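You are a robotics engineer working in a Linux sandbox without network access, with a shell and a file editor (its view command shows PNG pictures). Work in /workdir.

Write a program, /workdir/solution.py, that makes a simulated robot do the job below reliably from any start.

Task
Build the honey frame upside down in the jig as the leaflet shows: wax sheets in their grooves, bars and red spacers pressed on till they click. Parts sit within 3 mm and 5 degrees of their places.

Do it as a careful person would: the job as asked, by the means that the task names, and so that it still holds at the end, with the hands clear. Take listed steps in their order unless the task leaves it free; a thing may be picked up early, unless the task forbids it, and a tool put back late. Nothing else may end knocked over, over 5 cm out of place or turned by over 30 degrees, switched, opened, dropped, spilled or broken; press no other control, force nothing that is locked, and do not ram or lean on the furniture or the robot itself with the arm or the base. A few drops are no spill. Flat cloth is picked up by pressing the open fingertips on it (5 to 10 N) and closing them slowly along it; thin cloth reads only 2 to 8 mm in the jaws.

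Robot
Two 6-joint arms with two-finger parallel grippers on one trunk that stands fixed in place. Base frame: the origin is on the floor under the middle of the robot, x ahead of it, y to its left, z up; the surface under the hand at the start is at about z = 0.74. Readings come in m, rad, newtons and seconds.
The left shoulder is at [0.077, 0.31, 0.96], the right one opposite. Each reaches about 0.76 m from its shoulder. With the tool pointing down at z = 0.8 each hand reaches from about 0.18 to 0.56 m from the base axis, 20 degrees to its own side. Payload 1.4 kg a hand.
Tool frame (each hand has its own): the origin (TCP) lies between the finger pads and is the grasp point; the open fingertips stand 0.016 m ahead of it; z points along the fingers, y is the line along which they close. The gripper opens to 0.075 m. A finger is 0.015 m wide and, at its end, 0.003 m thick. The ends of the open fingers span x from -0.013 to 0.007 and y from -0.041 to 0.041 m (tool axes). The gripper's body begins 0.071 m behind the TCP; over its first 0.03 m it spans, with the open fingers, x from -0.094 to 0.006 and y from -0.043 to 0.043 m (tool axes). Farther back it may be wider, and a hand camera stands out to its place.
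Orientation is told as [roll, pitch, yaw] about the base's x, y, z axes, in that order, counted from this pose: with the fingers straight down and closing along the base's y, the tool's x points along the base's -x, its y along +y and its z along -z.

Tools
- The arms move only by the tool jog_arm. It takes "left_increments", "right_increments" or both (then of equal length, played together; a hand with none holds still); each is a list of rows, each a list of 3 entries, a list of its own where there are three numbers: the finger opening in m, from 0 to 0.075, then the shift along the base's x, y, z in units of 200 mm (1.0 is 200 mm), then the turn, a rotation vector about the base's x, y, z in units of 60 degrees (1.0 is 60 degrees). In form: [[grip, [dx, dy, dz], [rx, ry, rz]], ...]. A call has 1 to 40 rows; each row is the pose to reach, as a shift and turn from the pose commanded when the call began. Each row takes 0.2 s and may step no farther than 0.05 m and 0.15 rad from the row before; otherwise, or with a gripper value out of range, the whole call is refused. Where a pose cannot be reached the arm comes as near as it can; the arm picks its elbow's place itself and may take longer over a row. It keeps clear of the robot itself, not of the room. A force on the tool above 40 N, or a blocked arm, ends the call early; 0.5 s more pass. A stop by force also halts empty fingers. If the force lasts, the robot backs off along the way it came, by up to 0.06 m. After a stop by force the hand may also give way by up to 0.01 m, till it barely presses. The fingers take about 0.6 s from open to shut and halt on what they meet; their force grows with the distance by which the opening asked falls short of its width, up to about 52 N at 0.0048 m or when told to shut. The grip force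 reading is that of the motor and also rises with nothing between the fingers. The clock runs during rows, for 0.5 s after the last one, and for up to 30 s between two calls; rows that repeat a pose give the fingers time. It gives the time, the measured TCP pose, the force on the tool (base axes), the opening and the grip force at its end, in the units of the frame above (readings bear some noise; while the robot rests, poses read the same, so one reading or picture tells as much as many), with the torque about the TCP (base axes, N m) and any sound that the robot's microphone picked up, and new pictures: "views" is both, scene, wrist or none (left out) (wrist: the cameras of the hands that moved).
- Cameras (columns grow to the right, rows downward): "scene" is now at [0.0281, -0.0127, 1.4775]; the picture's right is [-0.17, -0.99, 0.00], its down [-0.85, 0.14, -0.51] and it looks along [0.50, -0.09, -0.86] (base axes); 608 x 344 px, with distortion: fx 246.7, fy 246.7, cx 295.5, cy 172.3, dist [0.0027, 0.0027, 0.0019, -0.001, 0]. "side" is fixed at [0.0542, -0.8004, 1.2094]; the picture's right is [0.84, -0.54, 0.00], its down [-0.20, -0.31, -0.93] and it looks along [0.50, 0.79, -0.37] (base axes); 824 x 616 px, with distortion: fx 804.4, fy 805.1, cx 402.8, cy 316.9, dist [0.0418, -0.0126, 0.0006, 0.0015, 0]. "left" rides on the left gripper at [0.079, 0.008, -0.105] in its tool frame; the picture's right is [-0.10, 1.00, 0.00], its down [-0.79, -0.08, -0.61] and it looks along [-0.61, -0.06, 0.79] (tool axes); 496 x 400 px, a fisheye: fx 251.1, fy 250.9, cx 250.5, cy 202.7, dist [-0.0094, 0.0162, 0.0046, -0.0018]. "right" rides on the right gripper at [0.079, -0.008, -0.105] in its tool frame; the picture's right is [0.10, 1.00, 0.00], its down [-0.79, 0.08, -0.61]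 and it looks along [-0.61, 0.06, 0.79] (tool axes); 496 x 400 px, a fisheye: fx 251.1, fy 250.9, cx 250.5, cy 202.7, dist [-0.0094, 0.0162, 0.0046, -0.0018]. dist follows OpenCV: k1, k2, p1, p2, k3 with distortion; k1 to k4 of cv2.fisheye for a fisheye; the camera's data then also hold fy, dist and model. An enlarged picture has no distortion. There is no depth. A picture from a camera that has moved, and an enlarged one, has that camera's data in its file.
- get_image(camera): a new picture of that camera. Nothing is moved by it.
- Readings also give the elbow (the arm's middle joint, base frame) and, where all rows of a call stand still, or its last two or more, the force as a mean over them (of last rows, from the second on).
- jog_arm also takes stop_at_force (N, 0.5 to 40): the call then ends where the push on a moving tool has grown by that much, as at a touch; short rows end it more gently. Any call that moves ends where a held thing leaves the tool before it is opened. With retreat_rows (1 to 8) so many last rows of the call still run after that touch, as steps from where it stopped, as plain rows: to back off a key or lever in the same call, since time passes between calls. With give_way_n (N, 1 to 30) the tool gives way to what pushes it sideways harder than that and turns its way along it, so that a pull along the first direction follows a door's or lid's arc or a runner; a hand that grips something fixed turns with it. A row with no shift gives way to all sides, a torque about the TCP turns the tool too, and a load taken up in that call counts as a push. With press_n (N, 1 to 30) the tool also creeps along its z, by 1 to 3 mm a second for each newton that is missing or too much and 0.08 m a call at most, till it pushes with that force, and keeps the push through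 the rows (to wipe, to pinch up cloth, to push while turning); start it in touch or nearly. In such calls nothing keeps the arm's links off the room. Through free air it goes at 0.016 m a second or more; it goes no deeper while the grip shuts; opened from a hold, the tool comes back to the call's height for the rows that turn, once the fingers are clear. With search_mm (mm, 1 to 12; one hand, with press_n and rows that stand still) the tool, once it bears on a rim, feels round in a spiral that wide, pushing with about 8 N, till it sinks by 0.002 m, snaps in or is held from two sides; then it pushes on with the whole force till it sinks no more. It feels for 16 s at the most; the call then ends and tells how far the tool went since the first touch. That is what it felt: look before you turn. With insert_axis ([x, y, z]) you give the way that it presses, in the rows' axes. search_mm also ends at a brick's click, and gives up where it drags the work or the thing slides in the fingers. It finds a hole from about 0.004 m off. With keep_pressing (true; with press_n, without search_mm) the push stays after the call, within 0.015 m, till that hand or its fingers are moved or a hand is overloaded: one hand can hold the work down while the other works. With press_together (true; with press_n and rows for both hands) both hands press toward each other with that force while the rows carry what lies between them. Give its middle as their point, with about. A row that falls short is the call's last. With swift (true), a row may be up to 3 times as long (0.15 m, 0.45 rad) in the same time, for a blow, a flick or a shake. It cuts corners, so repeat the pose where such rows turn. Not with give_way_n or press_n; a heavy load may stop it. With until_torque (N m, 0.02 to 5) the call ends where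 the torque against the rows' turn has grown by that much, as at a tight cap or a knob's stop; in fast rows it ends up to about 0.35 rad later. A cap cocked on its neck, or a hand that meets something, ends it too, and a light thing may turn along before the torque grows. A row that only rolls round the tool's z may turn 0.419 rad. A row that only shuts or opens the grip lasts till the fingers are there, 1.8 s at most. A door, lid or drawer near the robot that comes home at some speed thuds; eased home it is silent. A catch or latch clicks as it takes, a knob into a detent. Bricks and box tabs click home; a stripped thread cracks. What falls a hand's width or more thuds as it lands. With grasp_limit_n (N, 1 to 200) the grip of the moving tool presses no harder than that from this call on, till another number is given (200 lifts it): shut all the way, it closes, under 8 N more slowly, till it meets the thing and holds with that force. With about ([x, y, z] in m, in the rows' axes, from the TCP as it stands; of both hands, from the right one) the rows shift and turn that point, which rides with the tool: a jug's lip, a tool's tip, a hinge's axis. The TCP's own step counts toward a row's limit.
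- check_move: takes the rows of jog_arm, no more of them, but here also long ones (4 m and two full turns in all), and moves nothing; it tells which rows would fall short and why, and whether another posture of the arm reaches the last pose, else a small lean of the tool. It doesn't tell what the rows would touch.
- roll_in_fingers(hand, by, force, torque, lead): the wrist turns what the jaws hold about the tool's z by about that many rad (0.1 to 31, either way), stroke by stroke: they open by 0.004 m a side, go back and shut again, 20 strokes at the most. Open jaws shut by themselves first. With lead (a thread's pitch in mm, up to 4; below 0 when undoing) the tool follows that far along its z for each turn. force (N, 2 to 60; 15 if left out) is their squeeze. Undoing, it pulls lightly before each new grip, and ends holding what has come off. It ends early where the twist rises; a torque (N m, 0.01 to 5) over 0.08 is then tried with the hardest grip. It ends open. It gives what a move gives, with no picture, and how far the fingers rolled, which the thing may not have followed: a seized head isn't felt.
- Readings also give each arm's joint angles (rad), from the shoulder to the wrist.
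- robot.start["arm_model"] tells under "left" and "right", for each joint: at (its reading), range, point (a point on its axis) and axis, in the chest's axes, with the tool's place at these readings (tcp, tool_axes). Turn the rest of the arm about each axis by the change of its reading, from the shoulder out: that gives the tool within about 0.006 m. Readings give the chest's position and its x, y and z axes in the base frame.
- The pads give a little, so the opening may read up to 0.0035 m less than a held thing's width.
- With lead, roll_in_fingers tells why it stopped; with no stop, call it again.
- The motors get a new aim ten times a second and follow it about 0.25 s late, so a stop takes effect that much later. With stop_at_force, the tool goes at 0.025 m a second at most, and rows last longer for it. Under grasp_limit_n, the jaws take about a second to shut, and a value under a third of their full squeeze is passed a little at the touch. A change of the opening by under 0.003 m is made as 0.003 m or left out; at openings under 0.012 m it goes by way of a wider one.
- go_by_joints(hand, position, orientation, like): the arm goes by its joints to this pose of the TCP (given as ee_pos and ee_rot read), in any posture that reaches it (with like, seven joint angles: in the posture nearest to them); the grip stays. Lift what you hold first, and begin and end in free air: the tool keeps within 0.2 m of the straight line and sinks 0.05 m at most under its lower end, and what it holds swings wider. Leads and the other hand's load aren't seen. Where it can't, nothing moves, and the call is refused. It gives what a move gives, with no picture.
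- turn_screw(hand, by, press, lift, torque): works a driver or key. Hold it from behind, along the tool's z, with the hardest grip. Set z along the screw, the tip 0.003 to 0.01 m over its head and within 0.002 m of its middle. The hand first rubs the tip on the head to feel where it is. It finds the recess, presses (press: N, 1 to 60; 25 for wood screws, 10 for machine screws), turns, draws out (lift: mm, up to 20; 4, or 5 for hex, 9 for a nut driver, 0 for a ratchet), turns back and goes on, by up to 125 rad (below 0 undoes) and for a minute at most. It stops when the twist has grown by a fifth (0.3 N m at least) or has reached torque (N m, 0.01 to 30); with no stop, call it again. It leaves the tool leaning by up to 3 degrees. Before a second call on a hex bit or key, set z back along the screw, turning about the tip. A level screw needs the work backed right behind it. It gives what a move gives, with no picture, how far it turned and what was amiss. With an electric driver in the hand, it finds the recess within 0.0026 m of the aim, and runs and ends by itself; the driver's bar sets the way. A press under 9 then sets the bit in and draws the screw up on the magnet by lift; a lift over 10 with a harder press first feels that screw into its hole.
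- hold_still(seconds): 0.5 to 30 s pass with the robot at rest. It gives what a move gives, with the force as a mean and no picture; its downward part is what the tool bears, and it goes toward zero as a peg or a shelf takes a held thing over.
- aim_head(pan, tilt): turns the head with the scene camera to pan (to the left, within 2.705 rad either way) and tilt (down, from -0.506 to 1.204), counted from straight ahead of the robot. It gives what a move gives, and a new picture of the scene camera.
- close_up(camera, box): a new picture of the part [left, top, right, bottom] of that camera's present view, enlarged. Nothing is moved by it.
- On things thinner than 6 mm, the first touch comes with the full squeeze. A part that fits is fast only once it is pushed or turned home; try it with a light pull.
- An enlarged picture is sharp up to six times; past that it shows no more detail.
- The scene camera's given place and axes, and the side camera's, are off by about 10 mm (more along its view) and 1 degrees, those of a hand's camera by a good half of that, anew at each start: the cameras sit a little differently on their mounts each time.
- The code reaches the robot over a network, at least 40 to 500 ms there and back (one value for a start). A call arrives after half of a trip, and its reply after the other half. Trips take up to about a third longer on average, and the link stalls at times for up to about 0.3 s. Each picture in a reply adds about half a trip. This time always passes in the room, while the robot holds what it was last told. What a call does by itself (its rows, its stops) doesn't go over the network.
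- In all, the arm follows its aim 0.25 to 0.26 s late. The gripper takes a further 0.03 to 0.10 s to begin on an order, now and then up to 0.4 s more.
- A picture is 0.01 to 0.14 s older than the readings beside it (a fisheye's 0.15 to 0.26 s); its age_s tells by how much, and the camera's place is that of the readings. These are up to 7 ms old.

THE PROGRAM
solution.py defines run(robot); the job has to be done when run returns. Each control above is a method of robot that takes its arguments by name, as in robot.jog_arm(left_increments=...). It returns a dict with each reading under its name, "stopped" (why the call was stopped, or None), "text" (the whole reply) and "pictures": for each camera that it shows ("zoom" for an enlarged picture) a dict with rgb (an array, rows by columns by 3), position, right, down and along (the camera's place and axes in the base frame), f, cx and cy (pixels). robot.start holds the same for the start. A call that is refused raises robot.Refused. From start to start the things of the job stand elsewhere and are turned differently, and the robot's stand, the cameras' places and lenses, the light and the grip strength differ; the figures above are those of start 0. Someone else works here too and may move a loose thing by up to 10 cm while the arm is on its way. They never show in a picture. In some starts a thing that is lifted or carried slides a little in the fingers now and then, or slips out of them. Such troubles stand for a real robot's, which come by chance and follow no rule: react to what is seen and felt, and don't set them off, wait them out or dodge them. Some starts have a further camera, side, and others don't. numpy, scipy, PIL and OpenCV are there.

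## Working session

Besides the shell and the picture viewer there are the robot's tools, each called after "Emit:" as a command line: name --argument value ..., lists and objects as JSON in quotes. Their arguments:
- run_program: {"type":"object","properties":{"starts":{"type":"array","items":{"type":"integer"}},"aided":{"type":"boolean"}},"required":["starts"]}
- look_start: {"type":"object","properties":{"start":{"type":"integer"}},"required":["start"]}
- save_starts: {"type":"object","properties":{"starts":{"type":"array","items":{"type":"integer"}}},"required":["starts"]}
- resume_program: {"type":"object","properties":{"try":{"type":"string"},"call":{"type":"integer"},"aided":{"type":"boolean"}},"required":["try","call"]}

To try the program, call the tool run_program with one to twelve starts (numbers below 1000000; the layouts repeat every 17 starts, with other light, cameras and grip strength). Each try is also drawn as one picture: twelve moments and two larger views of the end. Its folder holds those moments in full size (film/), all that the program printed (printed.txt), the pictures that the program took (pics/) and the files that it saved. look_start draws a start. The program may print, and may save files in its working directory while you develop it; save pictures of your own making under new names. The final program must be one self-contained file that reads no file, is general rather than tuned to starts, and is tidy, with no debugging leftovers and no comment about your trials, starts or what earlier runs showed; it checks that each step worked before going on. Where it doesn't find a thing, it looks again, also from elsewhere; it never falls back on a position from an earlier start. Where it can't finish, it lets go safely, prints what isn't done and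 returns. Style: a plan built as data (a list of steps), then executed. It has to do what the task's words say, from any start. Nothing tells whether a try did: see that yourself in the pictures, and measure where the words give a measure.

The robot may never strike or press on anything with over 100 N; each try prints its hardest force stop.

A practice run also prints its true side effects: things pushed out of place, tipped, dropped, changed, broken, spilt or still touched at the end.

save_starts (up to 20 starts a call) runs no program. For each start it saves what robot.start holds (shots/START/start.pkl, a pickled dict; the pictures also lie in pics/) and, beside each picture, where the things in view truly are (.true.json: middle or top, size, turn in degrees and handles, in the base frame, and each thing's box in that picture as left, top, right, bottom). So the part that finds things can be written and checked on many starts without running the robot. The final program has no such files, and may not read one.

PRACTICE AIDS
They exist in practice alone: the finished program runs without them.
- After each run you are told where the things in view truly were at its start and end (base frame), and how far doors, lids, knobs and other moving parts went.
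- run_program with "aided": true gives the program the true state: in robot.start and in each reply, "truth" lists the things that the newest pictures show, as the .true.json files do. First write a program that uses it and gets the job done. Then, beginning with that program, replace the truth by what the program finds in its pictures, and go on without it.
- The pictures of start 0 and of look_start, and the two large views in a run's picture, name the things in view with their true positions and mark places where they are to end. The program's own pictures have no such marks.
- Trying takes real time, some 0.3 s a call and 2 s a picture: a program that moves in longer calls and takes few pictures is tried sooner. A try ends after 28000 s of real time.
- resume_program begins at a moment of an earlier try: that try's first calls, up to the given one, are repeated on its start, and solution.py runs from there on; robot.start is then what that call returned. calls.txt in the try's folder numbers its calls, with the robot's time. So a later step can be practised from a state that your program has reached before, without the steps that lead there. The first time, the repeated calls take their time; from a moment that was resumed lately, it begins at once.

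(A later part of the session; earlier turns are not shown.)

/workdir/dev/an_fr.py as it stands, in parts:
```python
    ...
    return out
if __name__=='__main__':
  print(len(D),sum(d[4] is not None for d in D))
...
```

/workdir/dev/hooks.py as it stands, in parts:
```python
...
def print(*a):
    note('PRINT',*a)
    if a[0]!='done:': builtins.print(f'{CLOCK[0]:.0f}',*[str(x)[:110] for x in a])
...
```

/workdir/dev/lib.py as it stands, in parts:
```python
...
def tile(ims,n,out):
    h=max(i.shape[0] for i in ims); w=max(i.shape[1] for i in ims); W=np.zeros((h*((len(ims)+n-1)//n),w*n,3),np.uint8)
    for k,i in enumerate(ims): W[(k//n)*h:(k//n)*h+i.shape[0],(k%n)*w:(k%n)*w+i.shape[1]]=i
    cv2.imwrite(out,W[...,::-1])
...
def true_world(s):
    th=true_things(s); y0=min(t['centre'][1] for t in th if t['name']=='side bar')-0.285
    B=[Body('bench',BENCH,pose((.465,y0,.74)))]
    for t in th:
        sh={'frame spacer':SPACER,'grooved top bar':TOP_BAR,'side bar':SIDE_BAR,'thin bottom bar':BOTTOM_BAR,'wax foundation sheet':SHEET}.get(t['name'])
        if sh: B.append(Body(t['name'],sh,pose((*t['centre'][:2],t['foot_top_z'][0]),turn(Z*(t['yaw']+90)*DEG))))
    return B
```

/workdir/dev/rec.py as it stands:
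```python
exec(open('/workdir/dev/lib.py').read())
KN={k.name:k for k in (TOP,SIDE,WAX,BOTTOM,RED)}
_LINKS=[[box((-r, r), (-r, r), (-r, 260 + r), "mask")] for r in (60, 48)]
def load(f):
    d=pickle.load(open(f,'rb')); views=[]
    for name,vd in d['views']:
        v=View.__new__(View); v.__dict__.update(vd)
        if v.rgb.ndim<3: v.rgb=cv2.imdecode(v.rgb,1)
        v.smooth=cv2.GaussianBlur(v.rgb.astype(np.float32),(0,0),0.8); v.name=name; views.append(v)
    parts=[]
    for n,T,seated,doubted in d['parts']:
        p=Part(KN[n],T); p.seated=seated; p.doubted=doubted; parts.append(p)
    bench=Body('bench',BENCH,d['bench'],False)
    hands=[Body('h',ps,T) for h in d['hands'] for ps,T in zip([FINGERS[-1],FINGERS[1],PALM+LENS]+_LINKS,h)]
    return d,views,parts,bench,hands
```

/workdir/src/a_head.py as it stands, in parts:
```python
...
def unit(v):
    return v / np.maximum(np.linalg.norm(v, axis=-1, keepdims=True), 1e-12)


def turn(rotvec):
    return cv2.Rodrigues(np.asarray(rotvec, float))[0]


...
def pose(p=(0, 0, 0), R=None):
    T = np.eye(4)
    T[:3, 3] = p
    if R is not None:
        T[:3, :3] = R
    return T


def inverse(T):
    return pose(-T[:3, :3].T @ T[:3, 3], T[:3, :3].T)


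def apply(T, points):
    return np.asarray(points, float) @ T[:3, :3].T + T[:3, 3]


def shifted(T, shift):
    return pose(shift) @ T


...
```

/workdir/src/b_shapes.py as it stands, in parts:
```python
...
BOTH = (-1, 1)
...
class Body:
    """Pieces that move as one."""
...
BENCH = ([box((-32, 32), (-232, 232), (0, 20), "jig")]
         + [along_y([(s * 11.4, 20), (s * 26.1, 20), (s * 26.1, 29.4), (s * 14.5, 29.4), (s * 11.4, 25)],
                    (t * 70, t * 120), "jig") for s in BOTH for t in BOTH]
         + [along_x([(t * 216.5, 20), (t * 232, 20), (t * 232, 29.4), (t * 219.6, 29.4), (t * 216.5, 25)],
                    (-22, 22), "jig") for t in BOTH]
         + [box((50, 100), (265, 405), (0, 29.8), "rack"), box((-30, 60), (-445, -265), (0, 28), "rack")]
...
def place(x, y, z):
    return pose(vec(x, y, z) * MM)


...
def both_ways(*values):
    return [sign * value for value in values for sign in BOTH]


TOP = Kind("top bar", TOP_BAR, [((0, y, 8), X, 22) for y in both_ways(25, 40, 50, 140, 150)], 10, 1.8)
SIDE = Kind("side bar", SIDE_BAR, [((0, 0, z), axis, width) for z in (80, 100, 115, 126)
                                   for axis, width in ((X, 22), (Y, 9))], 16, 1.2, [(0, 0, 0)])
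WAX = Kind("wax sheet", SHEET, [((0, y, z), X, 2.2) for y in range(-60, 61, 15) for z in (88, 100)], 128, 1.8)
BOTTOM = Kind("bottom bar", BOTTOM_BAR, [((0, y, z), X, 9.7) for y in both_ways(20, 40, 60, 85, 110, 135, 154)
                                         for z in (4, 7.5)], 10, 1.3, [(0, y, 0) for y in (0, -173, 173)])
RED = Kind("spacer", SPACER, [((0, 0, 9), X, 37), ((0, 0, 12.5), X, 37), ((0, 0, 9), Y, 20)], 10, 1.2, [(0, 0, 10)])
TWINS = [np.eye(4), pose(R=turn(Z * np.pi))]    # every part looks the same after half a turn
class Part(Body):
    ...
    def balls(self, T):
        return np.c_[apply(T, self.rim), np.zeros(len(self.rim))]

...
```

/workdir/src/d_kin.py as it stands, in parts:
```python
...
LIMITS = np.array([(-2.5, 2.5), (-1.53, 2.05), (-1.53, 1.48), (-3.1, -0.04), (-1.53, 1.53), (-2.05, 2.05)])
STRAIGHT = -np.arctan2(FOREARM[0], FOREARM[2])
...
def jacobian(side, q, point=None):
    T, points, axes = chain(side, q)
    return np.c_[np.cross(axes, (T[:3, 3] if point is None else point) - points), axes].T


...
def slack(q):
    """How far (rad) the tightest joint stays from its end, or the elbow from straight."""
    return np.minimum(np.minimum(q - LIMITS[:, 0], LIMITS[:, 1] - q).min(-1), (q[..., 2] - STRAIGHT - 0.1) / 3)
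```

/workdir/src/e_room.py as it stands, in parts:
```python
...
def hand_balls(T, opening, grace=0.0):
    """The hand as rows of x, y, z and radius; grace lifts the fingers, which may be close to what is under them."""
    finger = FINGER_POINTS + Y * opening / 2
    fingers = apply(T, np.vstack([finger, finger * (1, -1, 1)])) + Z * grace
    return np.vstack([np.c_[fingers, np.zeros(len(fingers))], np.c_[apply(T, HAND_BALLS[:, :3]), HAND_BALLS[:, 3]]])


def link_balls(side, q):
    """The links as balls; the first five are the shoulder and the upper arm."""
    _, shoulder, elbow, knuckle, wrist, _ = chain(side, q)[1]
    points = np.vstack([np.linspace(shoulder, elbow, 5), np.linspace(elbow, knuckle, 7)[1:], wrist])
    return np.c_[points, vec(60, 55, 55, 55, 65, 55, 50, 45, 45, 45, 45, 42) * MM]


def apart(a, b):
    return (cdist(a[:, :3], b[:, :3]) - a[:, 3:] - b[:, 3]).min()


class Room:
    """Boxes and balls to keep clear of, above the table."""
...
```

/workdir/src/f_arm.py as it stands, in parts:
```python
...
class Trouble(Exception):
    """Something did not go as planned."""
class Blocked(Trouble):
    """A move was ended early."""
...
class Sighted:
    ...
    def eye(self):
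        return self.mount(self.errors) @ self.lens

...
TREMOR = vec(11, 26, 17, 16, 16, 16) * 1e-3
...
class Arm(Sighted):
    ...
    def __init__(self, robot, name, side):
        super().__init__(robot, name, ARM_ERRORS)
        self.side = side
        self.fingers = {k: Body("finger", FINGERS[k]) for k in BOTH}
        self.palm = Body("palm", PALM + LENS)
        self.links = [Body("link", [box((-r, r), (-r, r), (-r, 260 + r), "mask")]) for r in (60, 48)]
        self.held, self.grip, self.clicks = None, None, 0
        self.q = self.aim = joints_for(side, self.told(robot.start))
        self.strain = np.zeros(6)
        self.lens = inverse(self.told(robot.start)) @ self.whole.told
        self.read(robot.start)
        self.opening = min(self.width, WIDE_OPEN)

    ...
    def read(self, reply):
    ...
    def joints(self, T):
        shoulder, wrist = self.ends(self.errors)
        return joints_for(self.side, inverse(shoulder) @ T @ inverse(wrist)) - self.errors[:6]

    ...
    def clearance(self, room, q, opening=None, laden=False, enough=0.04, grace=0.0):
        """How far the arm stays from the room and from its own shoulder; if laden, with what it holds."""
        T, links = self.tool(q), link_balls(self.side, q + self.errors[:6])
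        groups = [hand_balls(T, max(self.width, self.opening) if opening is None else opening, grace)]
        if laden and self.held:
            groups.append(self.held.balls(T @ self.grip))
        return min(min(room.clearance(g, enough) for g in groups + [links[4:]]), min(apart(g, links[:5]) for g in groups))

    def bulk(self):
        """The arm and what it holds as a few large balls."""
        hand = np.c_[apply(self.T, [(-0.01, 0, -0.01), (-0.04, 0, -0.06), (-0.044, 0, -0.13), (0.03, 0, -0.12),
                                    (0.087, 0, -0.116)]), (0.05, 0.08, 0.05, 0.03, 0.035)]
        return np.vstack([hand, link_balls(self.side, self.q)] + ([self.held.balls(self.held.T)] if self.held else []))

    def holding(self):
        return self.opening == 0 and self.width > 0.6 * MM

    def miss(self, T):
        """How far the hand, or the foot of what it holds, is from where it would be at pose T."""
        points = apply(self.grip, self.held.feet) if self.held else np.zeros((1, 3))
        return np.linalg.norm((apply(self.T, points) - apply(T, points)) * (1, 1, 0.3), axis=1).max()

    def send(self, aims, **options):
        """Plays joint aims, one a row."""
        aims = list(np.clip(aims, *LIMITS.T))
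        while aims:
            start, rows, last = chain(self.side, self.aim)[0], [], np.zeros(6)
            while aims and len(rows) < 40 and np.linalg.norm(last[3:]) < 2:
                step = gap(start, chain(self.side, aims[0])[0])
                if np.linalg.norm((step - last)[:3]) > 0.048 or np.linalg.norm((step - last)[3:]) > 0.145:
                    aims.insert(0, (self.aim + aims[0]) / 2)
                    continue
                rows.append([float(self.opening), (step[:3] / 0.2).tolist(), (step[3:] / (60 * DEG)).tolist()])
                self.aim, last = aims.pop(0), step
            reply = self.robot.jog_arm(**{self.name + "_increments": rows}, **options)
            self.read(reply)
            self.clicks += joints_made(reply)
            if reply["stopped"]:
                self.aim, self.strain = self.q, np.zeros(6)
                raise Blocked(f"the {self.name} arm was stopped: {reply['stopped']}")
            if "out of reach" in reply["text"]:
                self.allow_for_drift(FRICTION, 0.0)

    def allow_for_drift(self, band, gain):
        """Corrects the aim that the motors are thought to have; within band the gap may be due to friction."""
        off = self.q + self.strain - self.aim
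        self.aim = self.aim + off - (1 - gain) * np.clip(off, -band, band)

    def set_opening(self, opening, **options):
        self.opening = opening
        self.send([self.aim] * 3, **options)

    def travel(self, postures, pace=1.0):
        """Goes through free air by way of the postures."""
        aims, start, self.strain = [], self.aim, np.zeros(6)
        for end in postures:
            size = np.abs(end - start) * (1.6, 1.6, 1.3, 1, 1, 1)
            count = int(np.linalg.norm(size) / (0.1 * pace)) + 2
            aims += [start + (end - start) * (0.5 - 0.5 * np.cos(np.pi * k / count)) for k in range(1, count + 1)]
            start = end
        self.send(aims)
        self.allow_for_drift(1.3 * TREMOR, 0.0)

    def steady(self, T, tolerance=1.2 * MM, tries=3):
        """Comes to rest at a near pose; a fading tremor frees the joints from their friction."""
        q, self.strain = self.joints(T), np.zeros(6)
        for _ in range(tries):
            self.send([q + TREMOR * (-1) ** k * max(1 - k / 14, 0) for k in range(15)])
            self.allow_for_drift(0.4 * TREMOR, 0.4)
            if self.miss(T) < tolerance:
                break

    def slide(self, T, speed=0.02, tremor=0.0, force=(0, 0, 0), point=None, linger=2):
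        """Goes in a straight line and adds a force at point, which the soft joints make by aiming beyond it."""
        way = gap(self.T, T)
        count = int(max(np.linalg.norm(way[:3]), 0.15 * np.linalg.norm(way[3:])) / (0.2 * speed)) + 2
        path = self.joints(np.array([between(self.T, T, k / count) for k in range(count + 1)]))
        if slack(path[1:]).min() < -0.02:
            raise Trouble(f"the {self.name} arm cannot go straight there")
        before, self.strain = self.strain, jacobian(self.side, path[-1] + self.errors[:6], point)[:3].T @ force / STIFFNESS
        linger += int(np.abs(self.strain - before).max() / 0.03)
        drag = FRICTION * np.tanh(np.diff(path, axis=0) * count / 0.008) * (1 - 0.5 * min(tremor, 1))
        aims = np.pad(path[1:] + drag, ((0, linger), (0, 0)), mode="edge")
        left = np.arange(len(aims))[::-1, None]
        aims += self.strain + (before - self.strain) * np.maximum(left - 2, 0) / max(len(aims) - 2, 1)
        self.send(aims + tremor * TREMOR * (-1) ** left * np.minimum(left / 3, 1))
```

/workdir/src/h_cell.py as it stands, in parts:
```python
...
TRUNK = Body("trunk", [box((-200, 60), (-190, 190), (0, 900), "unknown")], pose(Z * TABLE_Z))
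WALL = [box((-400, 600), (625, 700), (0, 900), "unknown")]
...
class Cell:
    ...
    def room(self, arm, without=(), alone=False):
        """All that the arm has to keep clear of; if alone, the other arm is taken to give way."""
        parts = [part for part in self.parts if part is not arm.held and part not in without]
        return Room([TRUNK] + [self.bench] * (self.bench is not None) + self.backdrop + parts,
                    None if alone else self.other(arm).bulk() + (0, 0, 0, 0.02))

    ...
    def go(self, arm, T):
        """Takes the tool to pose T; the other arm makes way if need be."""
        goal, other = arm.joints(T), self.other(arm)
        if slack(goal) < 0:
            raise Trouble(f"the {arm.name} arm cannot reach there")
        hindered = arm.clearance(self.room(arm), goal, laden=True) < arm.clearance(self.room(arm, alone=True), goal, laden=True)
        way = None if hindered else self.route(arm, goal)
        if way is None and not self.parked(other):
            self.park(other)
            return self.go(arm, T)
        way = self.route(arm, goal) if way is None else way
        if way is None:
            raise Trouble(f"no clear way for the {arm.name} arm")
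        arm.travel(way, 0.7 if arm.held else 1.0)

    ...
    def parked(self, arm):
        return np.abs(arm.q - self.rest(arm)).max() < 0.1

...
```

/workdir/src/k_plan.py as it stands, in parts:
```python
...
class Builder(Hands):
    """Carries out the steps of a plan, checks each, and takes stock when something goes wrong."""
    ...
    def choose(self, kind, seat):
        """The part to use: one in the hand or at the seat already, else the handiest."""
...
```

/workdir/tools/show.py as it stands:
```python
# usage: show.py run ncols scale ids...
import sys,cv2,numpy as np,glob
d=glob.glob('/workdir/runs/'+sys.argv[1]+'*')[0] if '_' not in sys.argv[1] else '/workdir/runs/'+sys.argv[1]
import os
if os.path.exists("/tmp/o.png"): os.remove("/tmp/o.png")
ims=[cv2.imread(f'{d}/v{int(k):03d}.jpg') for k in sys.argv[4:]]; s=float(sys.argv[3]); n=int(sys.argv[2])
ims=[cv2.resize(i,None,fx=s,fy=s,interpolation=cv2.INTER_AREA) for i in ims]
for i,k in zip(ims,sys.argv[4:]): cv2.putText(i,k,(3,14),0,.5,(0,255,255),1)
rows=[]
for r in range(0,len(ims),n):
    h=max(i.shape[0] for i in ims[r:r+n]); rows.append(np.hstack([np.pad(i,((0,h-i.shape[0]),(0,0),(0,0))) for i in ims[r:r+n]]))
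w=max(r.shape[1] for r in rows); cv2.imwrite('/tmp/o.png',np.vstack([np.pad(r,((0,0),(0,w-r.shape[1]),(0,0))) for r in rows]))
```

```bash
cd /workdir && for s in 5 9 1 10; do echo "== $s"; grep -E "#####|### press|lag|blocked|heard" runs/021_start$s/log.txt | awk '{ if ($2=="part") {printf " [%s %s]", $(NF-1), $NF} else if ($2==">>") {printf " <%s>", substr($0,index($0,">>")+3,22)} else {printf "\n%s", substr($0,8,90)} }' | sed -E 's/\[[-0-9. e+]*\] (l|r)/ \1/' | cut -c1-230 | head -16; echo; done
```

```text
== 5

##### top bar SEAT  l0.05@[0,25,8] w22 t10 k1 t0.1
##### side bar SEAT  l0.18@[0,0,80] w22 t35 k0 t0.1 [0.045 0.12] [0.079 0.22] <heard: snap> [0.101 0.29]
##### side bar SEAT  l0.02@[0,0,80] w22 t10 k0 t0.1 [0.024 0.06] [0.044 0.12] <heard: snap> [0.055 0.15]
##### side bar SEAT  l0.02@[0,0,80] w22 t15 k0 t0.1 [0.020 0.05] [0.035 0.10] <heard: snap> [0.044 0.12]
##### wax sheet SEAT  r0.28@[0,15,88] w2 t55 k0 t0.0 <heard: pop> <heard: snap> <heard: pop>
##### wax sheet SEAT  r0.04@[0,0,88] w2 t35 k0 t0.1
##### bottom bar SEAT  l0.44@[0,20,8] w10 t36 k8 t0.6 [0.031 0.10] [0.054 0.18] [0.069 0.23] <heard: snap> [0.084 0.28] [0.098 0.33] [0.113 0.38]
### press bottom bar  l0.25@[0,20,8] w10 t5 k0 [0.022 0.06] [0.039 0.10] [0.049 0.13] [0.061 0.16] [0.073 0.19] [0.083 0.21]
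### press bottom bar  r0.27@[0,-154,4] w10 t20 k0 [0.024 0.07] [0.043 0.13] [0.055 0.17] [0.068 0.21] [0.079 0.24] [0.091 0.28]
### press bottom bar  l0.24@[0,154,4] w10 t10 k0 [0.020 0.06] [0.035 0.10] [0.045 0.13] <heard: snap> [0.056 0.17]
##### spacer SEAT  l0.47@[0,0,12] w37 t50 k0 t0.3 [0.024 0.07] [0.042 0.13] [0.054 0.17] <heard: snap> [0.066 0.21]
##### spacer via  l0.00@[0,0,12] w37 t0 k0 t18.0
##### spacer SEAT  r0.29@[0,0,12] w37 t30 k0 t0.5 [0.030 0.10] [0.053 0.17] [0.069 0.23] [0.086 0.28] [0.102 0.34] [0.116 0.39]
### press spacer  r0.23@[0,0,12] w37 t35 k0 [0.030 0.10] [0.053 0.17] [0.069 0.23] <heard: snap> [0.084 0.28]

== 9

##### top bar SEAT  r0.05@[0,-25,8] w22 t0 k0 t0.1
##### side bar SEAT  l0.40@[0,0,80] w9 t70 k0 t0.0 [0.062 0.17] <heard: snap> [0.110 0.33]
##### side bar SEAT  l0.10@[0,0,80] w22 t20 k0 t0.1 [0.035 0.10] <heard: snap> [0.061 0.18]
##### side bar SEAT  l0.04@[0,0,80] w22 t10 k0 t0.1 [0.025 0.08] [0.045 0.14] <heard: snap> [0.057 0.18]
##### wax sheet SEAT  r0.11@[0,-15,100] w2 t50 k0 t0.0
##### wax sheet SEAT  r0.03@[0,0,88] w2 t30 k0 t0.0
##### bottom bar SEAT  l0.29@[0,20,8] w10 t40 k1 t0.2 <heard: snap>
##### spacer via  l0.01@[0,0,10] w20 t20 k0 t18.1
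##### spacer SEAT  l0.29@[0,0,12] w37 t50 k0 t0.2 [0.031 0.11] [0.055 0.19] [0.071 0.24] <heard: snap> [0.087 0.30]
##### spacer via  l0.43@[0,0,12] w37 t40 k0 t35.2
##### spacer SEAT  r0.25@[0,0,12] w37 t35 k0 t0.3 [0.028 0.09] [0.051 0.17] [0.066 0.22] <heard: snap> [0.081 0.27]

== 1

##### top bar SEAT  r0.05@[0,-25,8] w22 t0 k0 t0.1
##### side bar SEAT  l0.46@[0,0,115] w22 t60 k0 t0.0
##### side bar SEAT  l0.47@[0,0,115] w22 t60 k0 t0.0

== 10

##### top bar SEAT  r0.05@[0,-25,8] w22 t0 k0 t0.1
##### side bar SEAT  l0.61@[0,0,115] w22 t65 k0 t0.0 [0.070 0.20] <stopped in row 8 (left>
### press side bar  r0.03@[0,0,126] w9 t0 k0
```

```bash
cd /workdir && awk '/##### wax/{n++} n==1' runs/021_start5/log.txt | cut -c1-210 | sed -n '12,60p'; cat dev/an_tint.py
```

```text
 646.0 == grasp done  TRUE [-14. -355. 64.] yaw -90.0 tilt 1 est [-14.9 -355.1 64.2]
 649.5     part [-14.7 -355.2 43.3 0.1 -0.5 0.2]  w1.0 F[0.5 -0.3 -2.2]
 649.5 v043 r:0.96/54 d0.6 s:0.89/76 d0.3 | wax sheet 0.69 0.74/55 [-14.3 -354.2 42.3 0.7 -0.8 0.4] mv1.4 t0.3
 649.5 == lift done  TRUE [-15. -354. 100.] yaw -90.0 tilt 1 est [-15.2 -354.9 100.3]
 649.5 route right 3 t0.2
 662.8   travel r 3 [0.74 0.87 -0.91 -0.82 0.67 0.51] [-6. -13. 1. 12. 4. 4.] w1.0 F[-5.4 -5. -2.8]
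 669.2   travel l 1 [-0.2 -0.62 1.11 -1.6 -0.1 0.82] [9. 8. -12. 13. -0. -9.] w35.0 F[2.3 0.2 1.3]
 669.2 v044 l:0.60/63 d0.8 r:0.96/39 d10.1 s:0.60/63 d0.6 | wax sheet 0.82 0.86/72 [-10.6 77.1 178.4 -0.5 0.5 -0.2] mv11.3 t0.4
 684.0   steady r [0.2 -0.2 4.5 0.3 -0.2 0. ] miss1.6 w1.0 F[-3.6 -1.8 -2.5] 15s
 684.0 v045 l:0.61/73 d1.1 r:0.97/33 d3.4 s:0.58/85 d0.5 | wax sheet 0.80 0.85/73 [-2.9 83.9 168.3 -1.1 -0.1 0.1] mv4.8 t0.4
 694.6   steady r [0.1 -0.3 -0.2 -0. 0.1 0.1] miss0.4 w1.0 F[7.7 5.6 3.2] 11s
 697.4     part [1.7 86.5 154.1 -0.2 -0.1 -0.2] [-0. -0. -0.] w1.0 F[-1.8 -1.6 -2.3]
 700.2     part [0.5 89.3 149.3 0.5 -0.1 0.1] [-0. -0. -0.] w1.0 F[3.7 3.4 0.9]
 703.0     part [4.2 92.8 147.7 1.5 -1. 0.4] [-0. -0. -0.] w1.0 F[6.9 4.9 2.3]
 705.7     part [2.4 91.2 146.3 1.1 -0.7 0.4] [-0. -0. -1.2] w1.0 F[-2.7 -2.1 1.4]
 708.5    >> heard: pop
 708.5     part [1.8 93.5 145.1 1.7 -0.6 0.7] [-0. -0. -2.4] w1.0 F[-0.1 0.2 1.9]
 711.2    >> heard: snap
 711.2     part [2.1 87.6 166.3 0.3 -0. 0. ]  w1.0 F[-7.7 -6.2 -3.2]
 711.2 v046 l:0.61/73 d1.1 r:0.96/33 d1.7 s:0.57/87 d0.6 | wax sheet 0.84 0.89/75 [0.8 87. 166.3 0.3 -0.2 -0. ] mv1.4 t0.4
 716.2     part [2.2 87.4 160.6 0.2 -0.6 0. ] [-0. -0. -0.] w1.0 F[-0.3 -0.4 -1.4]
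 718.9     part [-0.7 86.9 147.5 -0.3 0.5 -0. ] [-0. -0. -0.] w1.0 F[6. 4.8 2.1]
 721.7     part [-1.2 86. 139.9 -0. 0.1 0.1] [-0. -0. -0.] w1.0 F[2.6 1.2 -0.9]
 724.4     part [-0.5 86.3 129.3 -0.1 0.2 -0.1] [-0. -0. -0.] w1.0 F[4.7 3.4 1.2]
 727.7     part [-0.6 85.9 100.2 -0.1 0.3 0.1] [-0. -0. -0.] w1.0 F[5.7 4.6 1.2]
 731.1     part [-0.3 86.6 72.6 -0.2 0.1 -0. ] [-0. -0. -0.] w1.0 F[2.4 2.7 0.8]
 734.6    >> heard: pop
 734.6     part [-0.3 85.7 45.2 0.1 0.3 -0. ] [-0. -0. -0.] w1.0 F[-3.5 -3. 0.8]
 737.4     part [-1.2 86.9 34.7 0. 0.1 -0. ] [-0. -0. -0.] w1.0 F[-1.4 -1.1 -0.2]
 739.8     part [-0.3 87.5 32.9 0.3 -0.1 0.1] [-0. -0. -0.] w1.0 F[2. 2.5 0.2]
 739.8 == put done  TRUE [1. 87. 91.] yaw -90.0 tilt 1 est [-0.4 87.2 90.9]
 741.5   jaws r 15 w15.1 F[0.5 0.4 0.6] 0.0
 745.0   slide r [-0.2 -0.4 -4.1 -0.3 0.4 0.1] miss1.3 w15.1 F[1.6 2.4 -1.9]
 745.0 == let_go done  TRUE [1. 87. 90.] yaw -90.0 tilt 0 est [-0.4 87.2 90.9]
 745.0 v047 l:0.83/135 d0.7 r:0.94/64 d3.4 s:0.61/107 d0.7 | wax sheet 0.71 0.80/31 [0.3 87. 32. 0.1 0.1 -0.1] mv0.3 t0.4
 745.0 PRINT done: slide the left wax sheet into its grooves
exec(open('/workdir/dev/rec.py').read())
rows=[]
for run in sorted(glob.glob('/workdir/runs/021_start*')):
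  for f in sorted(glob.glob(run+'/v*.pkl'))[2:60:2]:
    d,views,parts,bench,hands=load(f)
    if not d['found']: continue
    bodies=[bench]+parts+hands; marks=[bench]+[p for p in parts if p.seated or p.doubted]
    for v in views:
        G=edge_groups([v],marks,bodies,8.0)
        for g in G: g.measure(4)
        if not G or sum(g.matches(1.2).max(1).sum() for g in G)/sum(g.worth.sum() for g in G)<0.65: continue
        for g in G:
            n=len(g.uv); uv=np.concatenate([g.uv+k*g.across for k in (-.2,.2)])
            far,mat,nor=cast(v.T[:3,3],v.rays(uv),bodies); c=v.colours(np.stack([g.uv-2.2*g.across,g.uv+2.2*g.across],1)); t=tint(c)
            for i in range(n): rows.append((int(run.split('start')[1]),v.name=='scene',mat[i],mat[n+i],*nor[i],*nor[n+i],*t[i,0],*t[i,1],c[i].max(),g.matches(1.2)[i].max()))
np.save('/tmp/tint.npy',np.array(rows,float))
```

```bash
cd /workdir && cat > /tmp/t.py <<'E'
exec(open('/workdir/dev/rec.py').read())
for n in (44,46,47,48,52,54):
    d,views,parts,bench,hands=load(f'runs/021_start5/v{n:03d}.pkl')
    print(n,[(np.round((np.array(t['centre'])-(.465,.07,.74))*1e3).tolist(),t['tilt']) for t in d['truth'] if t['name'] in('side bar','grooved top bar')])
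print(d['truth'][0])
E
python3 /tmp/t.py; python3 tools/show.py 021_start5 1 0.6 46 47; grep -c pop runs/0*/log.txt | grep -v ":0"
```

```text
44 [([0.0, 0.0, 28.0], 0), ([0.0, 174.0, 90.0], 0), ([0.0, 0.0, 90.0], 0), ([0.0, -173.0, 90.0], 0)]
46 [([0.0, 1.0, 28.0], 0), ([1.0, 174.0, 90.0], 0), ([0.0, 1.0, 90.0], 0), ([1.0, -173.0, 90.0], 0)]
47 [([0.0, 0.0, 28.0], 0), ([0.0, 173.0, 90.0], 0), ([0.0, 0.0, 90.0], 0), ([1.0, -173.0, 90.0], 0)]
48 [([0.0, 0.0, 28.0], 0), ([0.0, 173.0, 90.0], 0), ([0.0, 0.0, 90.0], 0), ([1.0, -173.0, 90.0], 0)]
52 [([0.0, 0.0, 28.0], 0), ([0.0, 173.0, 90.0], 0), ([0.0, 0.0, 90.0], 0), ([1.0, -173.0, 90.0], 0)]
54 [([0.0, 0.0, 28.0], 0), ([0.0, 173.0, 90.0], 0), ([0.0, 0.0, 90.0], 0), ([1.0, -174.0, 90.0], 0)]
{'name': 'grooved top bar', 'centre': [0.465, 0.07, 0.768], 'size': [0.432, 0.022, 0.016], 'yaw': -90.0, 'tilt': 0, 'foot_top_z': [0.76, 0.776]}
runs/020_start2/log.txt:1
runs/021_start5/log.txt:2
```

View /tmp/o.png

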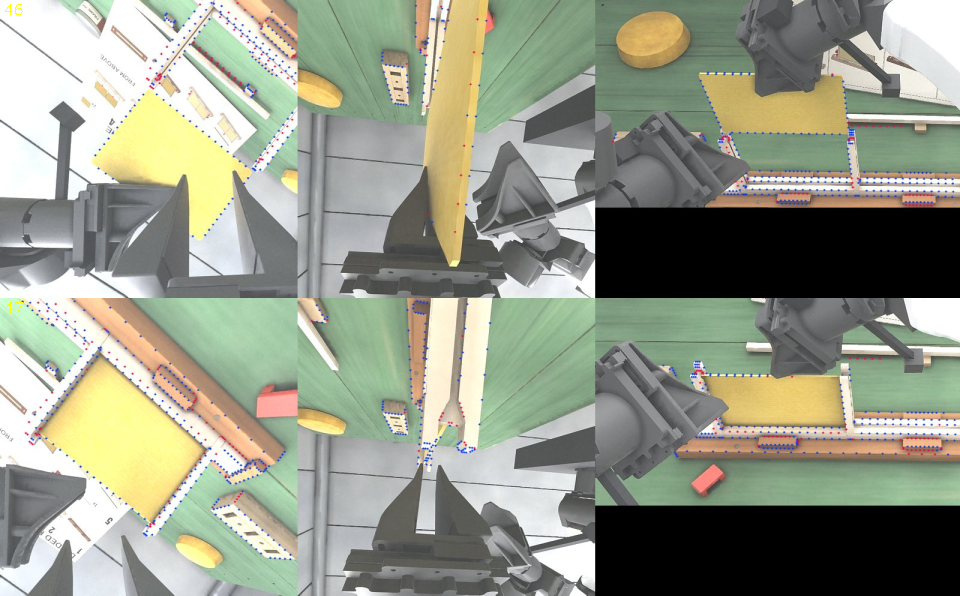

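```bash
cd /workdir && cp -r src /tmp/src_bak_1400 && python3 - <<'E'
import re
def sub(f,a,b,n=1):
    s=open(f).read(); assert s.count(a)>=1,(f,a); open(f,'w').write(s.replace(a,b) if n==0 else s.replace(a,b,n))
sub('src/d_kin.py','''    """How far (rad) the tightest joint stays from its end, or the elbow from straight."""
    return np.minimum(np.minimum(q - LIMITS[:, 0], LIMITS[:, 1] - q).min(-1), (q[..., 2] - STRAIGHT - 0.1) / 3)''',
'''    """How far (rad) the tightest joint stays from its end; 0.05 m of reach to spare counts like 0.2 rad."""
    bend = q[..., 2] - STRAIGHT
    return np.min([np.minimum(q - LIMITS[:, 0], LIMITS[:, 1] - q).min(-1), 2.012 - 2 * np.cos(bend / 2), bend - 0.1], 0)''')
f='src/f_arm.py'
sub(f,"        self.strain = np.zeros(6)\n        self.lens","        self.strain, self.rests = np.zeros(6), 0\n        self.lens")
s=open(f).read()
a=s.index("    def bulk(self):"); b=s.index("    def holding(self):")
s=s[:a]+'''    def bulk(self):
        return np.vstack([hand_balls(self.T, self.width), link_balls(self.side, self.q + self.errors[:6])])

'''+s[b:]
a=s.index("    def miss(self, T):"); b=s.index("    def send(")
s=s[:a]+'''    def miss(self, T, height=0.3):
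        """How far the hand, or the foot of what it holds, is from where it would be at pose T; height counts less."""
        points = apply(self.grip, self.held.feet) if self.held else np.zeros((1, 3))
        return np.linalg.norm((apply(self.T, points) - apply(T, points)) * (1, 1, height), axis=1).max()

'''+s[b:]
a=s.index('''            if reply["stopped"]:'''); b=s.index("    def set_opening(")
s=s[:a]+'''            if reply["stopped"]:
                self.aim, self.strain, self.rests = self.q, np.zeros(6), 0
                raise Blocked(f"the {self.name} arm was stopped: {reply['stopped']}")
            if "out of reach" in reply["text"]:
                self.rests = 0
                if np.any(np.abs(self.q + self.strain - self.aim) > 3 * TREMOR):
                    self.aim = self.q + self.strain

'''+s[b:]
s=s.replace("        self.send(aims)\n        self.allow_for_drift(1.3 * TREMOR, 0.0)\n","        self.send(aims)\n")
a=s.index("    def steady("); b=s.index("    def slide(")
s=s[:a]+'''    def steady(self, T, tolerance=1.2 * MM, tries=3, height=0.3):
        """Comes to rest at a near pose; a fading tremor frees the joints from their friction.

        Where they come to rest tells, on average, what aim the motors really have.
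        """
        q, self.strain = self.joints(T), np.zeros(6)
        for _ in range(tries):
            self.send([q + TREMOR * (-1) ** k * max(1 - k / 14, 0) for k in range(15)])
            self.rests += 1
            self.aim = self.aim + (self.q - self.aim) / (self.rests + 0.2)
            if self.miss(T, height) < tolerance:
                break

'''+s[b:]
s=s.replace("force=(0, 0, 0), point=None, linger=2):","force=(0, 0, 0), point=None, linger=2, **options):")
s=s.replace("np.minimum(left / 3, 1))\n","np.minimum(left / 3, 1), **options)\n")
open(f,'w').write(s)

f='src/h_cell.py'
sub(f,'''        """All that the arm has to keep clear of; if alone, the other arm is taken to give way."""
        parts = [part for part in self.parts if part is not arm.held and part not in without]
        return Room([TRUNK] + [self.bench] * (self.bench is not None) + self.backdrop + parts,
                    None if alone else self.other(arm).bulk() + (0, 0, 0, 0.02))''',
'''        """All that the arm has to keep clear of; if alone, the other arm is taken to give way unless it holds a part."""
        other, parts = self.other(arm), [part for part in self.parts if part is not arm.held and part not in without]
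        return Room([TRUNK] + [self.bench] * (self.bench is not None) + self.backdrop + parts,
                    None if alone and not other.held else other.bulk() + (0, 0, 0, 0.008 if other.held else 0.02))

    def holder(self, part):
        return next((arm for arm in self.arms if arm.held is part), None)''')
sub(f,"        if way is None and not self.parked(other):","        if way is None and not self.parked(other) and not other.held:")
E
cat > src/i_hold.py <<'E'


# ---------------------------------------------------------------- choosing how to hold a part

@dataclass(eq=False)
class Berth:
    """A pose in which a part lies or is to lie, and how high it has to be lifted to be free there."""
    T: np.ndarray
    entry: float
    final: bool = False
    aloft: bool = False          # it goes from one hand to the other here
    taker: np.ndarray = None     # the room which that other hand needs


@dataclass(eq=False)
class Hold:
    arm: Arm
    tool: np.ndarray     # the tool's pose in the part's frame
    width: float
    cost: float


PAD = 0.01       # how far ahead of the tool's origin a part is gripped
DETOUR = 1.0     # the price of changing the hold on the way


class Holds:
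    """Many ways to hold a part that lies at T, as tool poses in its frame, with a width and a price for each.

    The pads may meet it askew; once lifted it lies flat against them, and the tool has the settled pose.
    """

    def __init__(self, part, T, skewed=True):
        up, options = T[2, :3], []
        skews = [(0, 0)] + skewed * {RED: [(twist, 0) for twist in both_ways(10, 20)], SIDE: [], WAX: []}.get(
            part.kind, [(0, skew) for skew in both_ways(6, 11, 15, 18, 21, 24, 27)])
        angles = np.array([(*skew, lean) for skew in skews for lean in range(-95, 96, 5)]) * DEG
        for (point, axis, width), sign in itertools.product(part.kind.holds, BOTH):
            if abs(axis @ up) > 0.5:
                continue
            close = sign * axis
            down = unit(close * (close @ up) - up)
            tools, settled = np.tile(pose(vec(*point) * MM), (2, len(angles), 1, 1))
            for poses, turns in ((tools, angles), (settled, angles * Z)):
                poses[:, :3, :3] = np.c_[np.cross(close, down), close, down] @ Rotation.from_euler("ZXY", turns).as_matrix()
            tips = np.array([(x, y * (width / 2 + 2), 16 - PAD / MM, 1000) for x in (-4.1, 7) for y in BOTH]) * MM
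            rise = np.maximum(TABLE_Z + 1.5 * MM - ((T @ tools)[:, 2] @ tips.T).min(1), 0)[:, None] * up
            tools[:, :3, 3] += rise
            settled[:, :3, 3] += rise
            options.append((tools @ pose(-Z * PAD), settled @ pose(-Z * PAD), np.full(len(angles), width * MM),
                            1.5 * np.abs(angles[:, :2]).sum(1) + 12 * angles[:, 1] ** 4 + 0.1 * angles[:, 2] ** 2))
        self.tools, self.settled, self.widths, self.prices = map(np.concatenate, zip(*options))
        self.pads = (self.tools @ (0, 0, PAD, 1))[:, :3]

    def reach(self, arm, source, berth):
        """For each hold, the price of reaching it at the source and at the berth."""
        return (tightness(arm, source.T @ self.tools, source),
                np.min([tightness(arm, berth.T @ twin @ self.settled, berth) for twin in TWINS], axis=0))


def holds_between(part, source, berth):
    if source.aloft:
        holds = Holds(part, berth.T, skewed=False)
        holds.prices += 4 * (part.bounds[1][2] - holds.pads[:, 2])
    else:
        holds = Holds(part, source.T)
    holds.prices += 2 * np.linalg.norm(np.cross(holds.pads - part.centre, source.T[2, :3]), axis=1)
    return holds


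def tightness(arm, T, berth):
    """The price of tool poses for being near the joints' ends, in a berth and above it; fine work needs more room."""
    least = np.minimum(slack(arm.joints(T)), slack(arm.joints(shifted(T, Z * (berth.entry + 0.012)))))
    least = least - (0.07 if berth.final or berth.aloft else 0)
    return np.where(least < (-0.02 if berth.final else 0.025), np.inf, 16 * np.maximum(0.2 - least, 0) ** 2 + 4 * np.maximum(0.08 - least, 0))


def nearness(free):
    return np.inf if free < 4 * MM else 60 * max(0.009 - free, 0)


def crowding(arm, room, T, opening):
    """The price of a tool pose for being near things."""
    return nearness(arm.clearance(room, arm.joints(T), opening, enough=0.02, grace=8 * MM))


def leverage(arm, T, point):
    """The price of the lever that an upright force at point has on the soft wrist joints."""
    return 2 * np.linalg.norm(jacobian(arm.side, arm.joints(T), point)[2, 3:])


def letting_go(arm, room, part, tool, width, berth):
    """The price of the best way to bring a part so held into a berth, and the pose in which it is then let go."""
    best = np.inf, None
    for twin in TWINS:
        end = berth.T @ twin
        price = tightness(arm, end @ tool, berth)
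        price += leverage(arm, end @ tool, end[:3, 3]) * bool(berth.final and part.kind.presses)
        if berth.taker is not None and price < best[0]:
            price += nearness(apart(hand_balls(end @ tool, width + 0.014), berth.taker) - 0.012)
        for short in np.arange(0, 0.071 if part.kind is WAX and berth.final else 0.001, 0.01):
            if price + 8 * short < best[0]:
                cost = price + 8 * short + crowding(arm, room, shifted(end @ tool, Z * short), width + 0.012)
                best = min(best, (cost, shifted(end, Z * short)), key=lambda option: option[0])
    return best


def cheapest(cell, arms, part, T, holds, bounds, sequel, limit=np.inf):
    """The hold on a part at T that costs least with what follows.

    bounds(arm) gives the cost of reaching each hold, and one that its sequel cannot beat.
    """
    itself, best = Room([Body("part", part.pieces)]), None
    for arm in arms:
        room, (first, least) = cell.room(arm, without=[part], alone=True), bounds(arm)
        first = first + holds.prices
        for k in np.argsort(first + least)[:800]:
            tool, width = holds.tools[k], holds.widths[k]
            if first[k] + least[k] >= limit:
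                break
            if itself.clearance(np.c_[apply(tool, HAND_BALLS[:, :3]), HAND_BALLS[:, 3]], floor=-np.inf) < 0.012:
                continue
            cost = first[k] + crowding(arm, room, T @ tool, width + 0.022)
            cost += sequel(arm, holds.settled[k], width) if cost + least[k] < limit else np.inf
            if cost < limit:
                best, limit = Hold(arm, tool, width, cost), cost
    return best


def hold_to_carry(cell, arms, part, source, berth, limit=np.inf):
    """The best hold by which one of the arms takes the part from the source (None: its hand) to the berth, or None."""
    rooms = {arm: cell.room(arm, without=[part], alone=True) for arm in arms}
    for room in rooms.values():
        room.balls = None

    def sequel(arm, tool, width):
        return letting_go(arm, rooms[arm], part, tool, width, berth)[0]

    if source is None:
        arm = cell.holder(part)
        cost = sequel(arm, inverse(arm.grip), arm.width) if arm in arms else np.inf
        return Hold(arm, inverse(arm.grip), arm.width, cost) if cost < limit else None
    holds = holds_between(part, source, berth)
    return cheapest(cell, arms, part, source.T, holds, lambda arm: holds.reach(arm, source, berth), sequel, limit)


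def hold_to_press(cell, part, point):
    """The best hold by which to push a point of the part down, or None."""
    holds, seat = Holds(part, part.T, skewed=False), Berth(part.T, 0.01, final=True)
    holds.prices += 12 * np.linalg.norm((holds.pads - point)[:, :2], axis=1)
    return cheapest(cell, cell.arms, part, part.T, holds,
                    lambda arm: (tightness(arm, part.T @ holds.tools, seat), np.zeros(len(holds.tools))),
                    lambda arm, tool, width: leverage(arm, part.T @ tool, apply(part.T, point)))


def stops_for(cell, part):
    """Berths on the free table in front of the jig, and in the air above it."""
    room, stops = Room([cell.bench] + [other for other in cell.parts if other is not part]), []
    for x, y, yaw in itertools.product((-90, -130), range(-300, 301, 60), {RED: range(0, 180, 30), TOP: (0,), BOTTOM: (0,)}.get(part.kind, ())):
        T = cell.bench.T @ place(x, y, 0) @ pose(R=turn(Z * yaw * DEG))
        if room.clearance(part.balls(T), floor=-np.inf) > 0.035 and cell.table.bare(apply(T, part.rim)):
            stops.append(Berth(T, 0.004))
    attitudes = {SIDE: [turn(Z * yaw * DEG) @ turn(axis * lean * DEG) for yaw in range(0, 180, 45)
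                        for axis, lean in [(X, 0)] + list(itertools.product((X, Y), both_ways(30)))]}.get(part.kind, ())
    for middle, R in itertools.product([vec(0.34, y, z) for y in (-0.07, 0, 0.07) for z in (0.87, 0.93)], attitudes):
        T = pose(middle - R @ part.centre, R)
        if room.clearance(part.balls(T)) > 0.03:
            stops.append(Berth(T, 0.0, aloft=True))
    return stops


def least_costs(cell, part, source, berth):
    """For each arm, a cost that no hold from source to berth can beat."""
    if source is None:
        return np.array([0 if arm.held is part else np.inf for arm in cell.arms])
    holds = holds_between(part, source, berth)
    return np.array([(holds.prices + sum(holds.reach(arm, source, berth))).min() for arm in cell.arms])


def next_leg(cell, part, source, seat):
    """Where to take the part next on its way to its seat, and by which hold; it changes hands between if that helps."""
    hold = hold_to_carry(cell, cell.arms, part, source, seat)
    best, limit, relays = (seat, hold), hold.cost - DETOUR if hold else 6.0, []
    for stop in stops_for(cell, part) if limit > 0 else ():
        first, onward = least_costs(cell, part, source, stop), least_costs(cell, part, stop, seat)
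        relays += [(first[i] + onward[j], first[i], stop, cell.arms[i], cell.arms[j])
                   for i, j in itertools.product((0, 1), (0, 1)) if i != j or not stop.aloft]
    for least, least_first, stop, giver, taker in sorted(relays, key=lambda option: option[0]):
        if least >= limit:
            break
        onward = hold_to_carry(cell, [taker], part, stop, seat, limit - least_first)
        if onward and stop.aloft:
            stop = Berth(stop.T, 0.0, aloft=True, taker=hand_balls(stop.T @ onward.tool, onward.width + 0.022))
        first = onward and hold_to_carry(cell, [giver], part, source, stop, limit - onward.cost)
        if first:
            best, limit = (stop, first), first.cost + onward.cost - 0.15
    if best[1] is None:
        raise Trouble(f"no hand can bring the {part.name} to its place")
    return best
E
sed -i 's/for z in (80, 100, 115, 126)/for z in (60, 80, 100, 115, 126)/' src/b_shapes.py
cat > dev/study2.py <<'E'
exec(open('/workdir/dev/lib.py').read())
class Fake:
    def __init__(s,k): s.start=pickle.load(open(f'/workdir/shots/{k}/start.pkl','rb'))
class Bare:
    def bare(s,p): return True
KIND={'frame spacer':RED,'grooved top bar':TOP,'side bar':SIDE,'thin bottom bar':BOTTOM,'wax foundation sheet':WAX}
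def fake_cell(s):
    c=Builder(Fake(s)); W=true_world(s); c.bench=Body('bench',BENCH,W[0].T,False); c.parts=[Part(KIND[b.name],b.T) for b in W[1:]]; c.backdrop=[Body('wall',WALL,c.bench.T)]; c.table=Bare()
    return c
def desc(h,p):
    if not h: return 'NONE'
    T=p.T@h.tool; return f"{h.arm.name[0]}{h.cost:.1f}@{(apply(h.tool,Z*.01)*1e3).round().astype(int).tolist()[1:]}w{h.width*1e3:.0f}t{np.degrees(np.arccos(-T[2,2])):.0f}k{np.degrees(np.arcsin(abs(T[2,1]))):.0f}".replace(', ',',').replace('k0','')
if __name__=='__main__':
  which=eval(sys.argv[1])
  for s in map(int,sys.argv[2:]):
    c=fake_cell(s); out=[]; t=time.time()
    for i,step in enumerate(PLAN):
        seat=c.seat(step); p=c.choose(step.kind,seat); o=''; src=Berth(p.T,.025 if p.kind in(SIDE,WAX) else .01); B=None
        try:
          for _ in range(3*(i in which)):
            if src.aloft: B,h=seat,hold_to_carry(c,[c.other(h.arm)],p,src,seat)
            else: B,h=next_leg(c,p,src,seat)
            o+=desc(h,p); p.T=B.T; src=B
            if B is seat:
                o+='s%.2f'%max(slack(h.arm.joints(seat.T@tw@h.tool)) for tw in TWINS); break
            g=gap(np.eye(4),inverse(c.bench.T)@B.T); o+=f'>({g[0]*1e3:.0f},{g[1]*1e3:.0f},{np.degrees(g[5]):.0f}{",air%.0f"%np.degrees(np.arccos(B.T[2,2])) if B.aloft else ""})'
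        except Trouble: o+='NONE'
        if o: out.append(o)
        p.T=seat.T; p.seated=True
    print(s,round(c.bench.T[1,3],2),' | '.join(out),f'{time.time()-t:.0f}s',flush=True)
E
(python3 dev/study2.py "range(7)" 0 1 2 > /tmp/a.txt &  python3 dev/study2.py "range(7)" 5 11 > /tmp/b.txt; wait); cat /tmp/a.txt /tmp/b.txt
```

```text
0 -0.03 r0.9@[25,13]w22t33k15s0.62 | l0.6@[0,100]w9t80s0.19 | l0.2@[0,80]w9t30s0.26 | l0.0@[0,80]w9t15s0.40 | r0.2@[-15,100]w2t65s0.46 | r0.1@[0,88]w2t50s0.48 | r0.8@[-20,7]w10t41k11s0.49 2s
1 -0.08 r0.2@[25,11]w22t40s0.47 | r1.2@[0,126]w9t80s0.20 | l0.3@[0,80]w9t45s0.30 | l0.0@[0,80]w9t15s0.32 | r0.1@[-15,100]w2t60s0.48 | r0.2@[-15,88]w2t55s0.48 | r0.9@[-40,12]w10t41k11s0.54 8s
2 0.02 l0.1@[25,11]w22t40s0.46 | l0.4@[0,60]w9t65s0.26 | l0.1@[0,100]w9t25s0.29 | l0.1@[0,80]w9t15s0.46 | r0.7@[-15,100]w2t60s0.32 | r0.1@[0,88]w2t50s0.47 | l0.8@[20,7]w10t42k15s0.54 1s
5 0.07 l0.1@[25,9]w22t30s0.26 | l0.3@[0,80]w9t50s0.28 | l0.1@[0,100]w9t20s0.33 | l0.1@[0,80]w9t20s0.58 | NONE | r0.2@[15,88]w2t50s0.42 | l0.8@[20,8]w10t38k15s0.56 1s
11 -0.13 r0.1@[-25,9]w22t20s0.37 | r0.6@[0,80]w9t70s0.32 | l0.4@[0,60]w9t55s0.25 | l0.1@[0,80]w9t20s0.30 | r0.1@[-15,88]w2t55s0.49 | r0.9@[-60,88]w2t20s0.37 | r0.6@[20,8]w10t32k11s0.49 2s
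```

```bash
cd /workdir && python3 - <<'E'
def sub(f,a,b,n=1):
    s=open(f).read(); assert s.count(a)>=1,(f,a); open(f,'w').write(s.replace(a,b) if n==0 else s.replace(a,b,n))
sub('src/i_hold.py','''    least = least - (0.07 if berth.final or berth.aloft else 0)
    return np.where(least < (-0.02 if berth.final else 0.025), np.inf, 16 * np.maximum(0.2 - least, 0) ** 2 + 4 * np.maximum(0.08 - least, 0))''',
'''    lack = np.maximum((0.27 if berth.final or berth.aloft else 0.17) - least, 0)
    return np.where(least < 0.03, np.inf, 16 * lack ** 2 + 6 * np.maximum(lack - 0.11, 0))''')
E
cat > /tmp/t.py <<'E'
__name__='x'
exec(open('/workdir/dev/study2.py').read())
for s in (2,5):
    c=fake_cell(s)
    for step in PLAN[:4]:
        seat=c.seat(step); p=c.choose(step.kind,seat); p.T=seat.T; p.seated=True
    seat=c.seat(PLAN[4]); p=c.choose(WAX,seat); src=Berth(p.T,.025)
    for arm in c.arms:
        h=hold_to_carry(c,[arm],p,src,seat); print(s,desc(h,p))
        if h:
            for tw in TWINS:
                for dz in (0,.14): q=arm.joints(shifted(seat.T@tw@h.tool,Z*dz)); print('  ',q,slack(q))
            print('  src',arm.joints(p.T@h.tool),slack(arm.joints(p.T@h.tool)))
E
python3 /tmp/t.py;  (python3 dev/study2.py "[0,1,4,6]" 0 1 2 6 7 > /tmp/a.txt &  python3 dev/study2.py "[0,1,4,6]" 5 10 11 14 15 > /tmp/b.txt; wait); cat /tmp/a.txt /tmp/b.txt
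```

```text
2 NONE
2 r0.7@[-15,100]w2t60
   [ 0.91  1.45 -1.33  0.82 -0.56 -2.77] -0.8558293400751411
   [ 0.91  1.26 -1.33  1.01 -0.56 -2.77] -1.0461827600902016
   [ 0.62  0.81 -0.2  -1.4   0.78  0.61] 0.32391382235948374
   [ 0.62  0.73 -0.63 -0.9   0.78  0.61] 0.13505664975924891
  src [ 0.2   0.74 -0.04 -0.37 -1.01 -1.96] 0.0889445033136047
5 NONE
5 NONE
0 -0.03 r0.8@[25,13]w22t33k15s0.62 | l0.6@[0,100]w9t80s0.19 | r0.2@[-15,100]w2t65s0.46 | r0.7@[-20,7]w10t41k11s0.49 2s
1 -0.08 r0.1@[25,11]w22t40s0.47 | r1.0@[0,126]w9t80s0.20 | r0.1@[-15,100]w2t60s0.48 | r0.8@[-20,12]w10t41k11s0.53 3s
2 0.02 l0.1@[25,10]w22t35s0.43 | l0.4@[0,60]w9t65s0.26 | r0.7@[-15,100]w2t60s0.32 | l0.7@[20,7]w10t41k11s0.48 1s
6 -0.03 l1.7@[-140,15]w22t42k24s0.84 | l0.6@[0,100]w9t80s0.19 | r0.2@[-15,100]w2t65s0.46 | r1.1@[-20,12]w10t42k15s0.54 13s
7 0.02 l1.4@[-140,15]w22t44k21s0.68 | l0.4@[0,60]w9t65s0.26 | r0.7@[-15,100]w2t60s0.32 | r0.3@[-20,11]w10t40s0.28 5s
5 0.07 l0.1@[25,10]w22t25s0.42 | l0.3@[0,80]w9t50s0.28 | NONE | l0.7@[20,7]w10t41k11s0.53 1s
10 -0.08 r0.1@[25,8]w22t5s0.29 | r1.0@[0,126]w9t80s0.20 | r0.1@[-15,100]w2t60s0.48 | r0.3@[20,11]w10t40s0.34 3s
11 -0.13 r0.1@[-25,9]w22t20s0.37 | r0.6@[0,80]w9t70s0.32 | r0.1@[-15,88]w2t55s0.49 | r0.5@[20,8]w10t32k11s0.49 1s
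14 -0.08 r0.1@[25,8]w22t5s0.29 | r1.0@[0,126]w9t80s0.20 | r0.1@[-15,100]w2t60s0.48 | r0.2@[20,10]w10t35s0.31 3s
15 0.07 l0.1@[25,10]w22t30s0.45 | l0.3@[0,80]w9t50s0.28 | NONE | l0.6@[20,8]w10t36k11s0.50 1s
```

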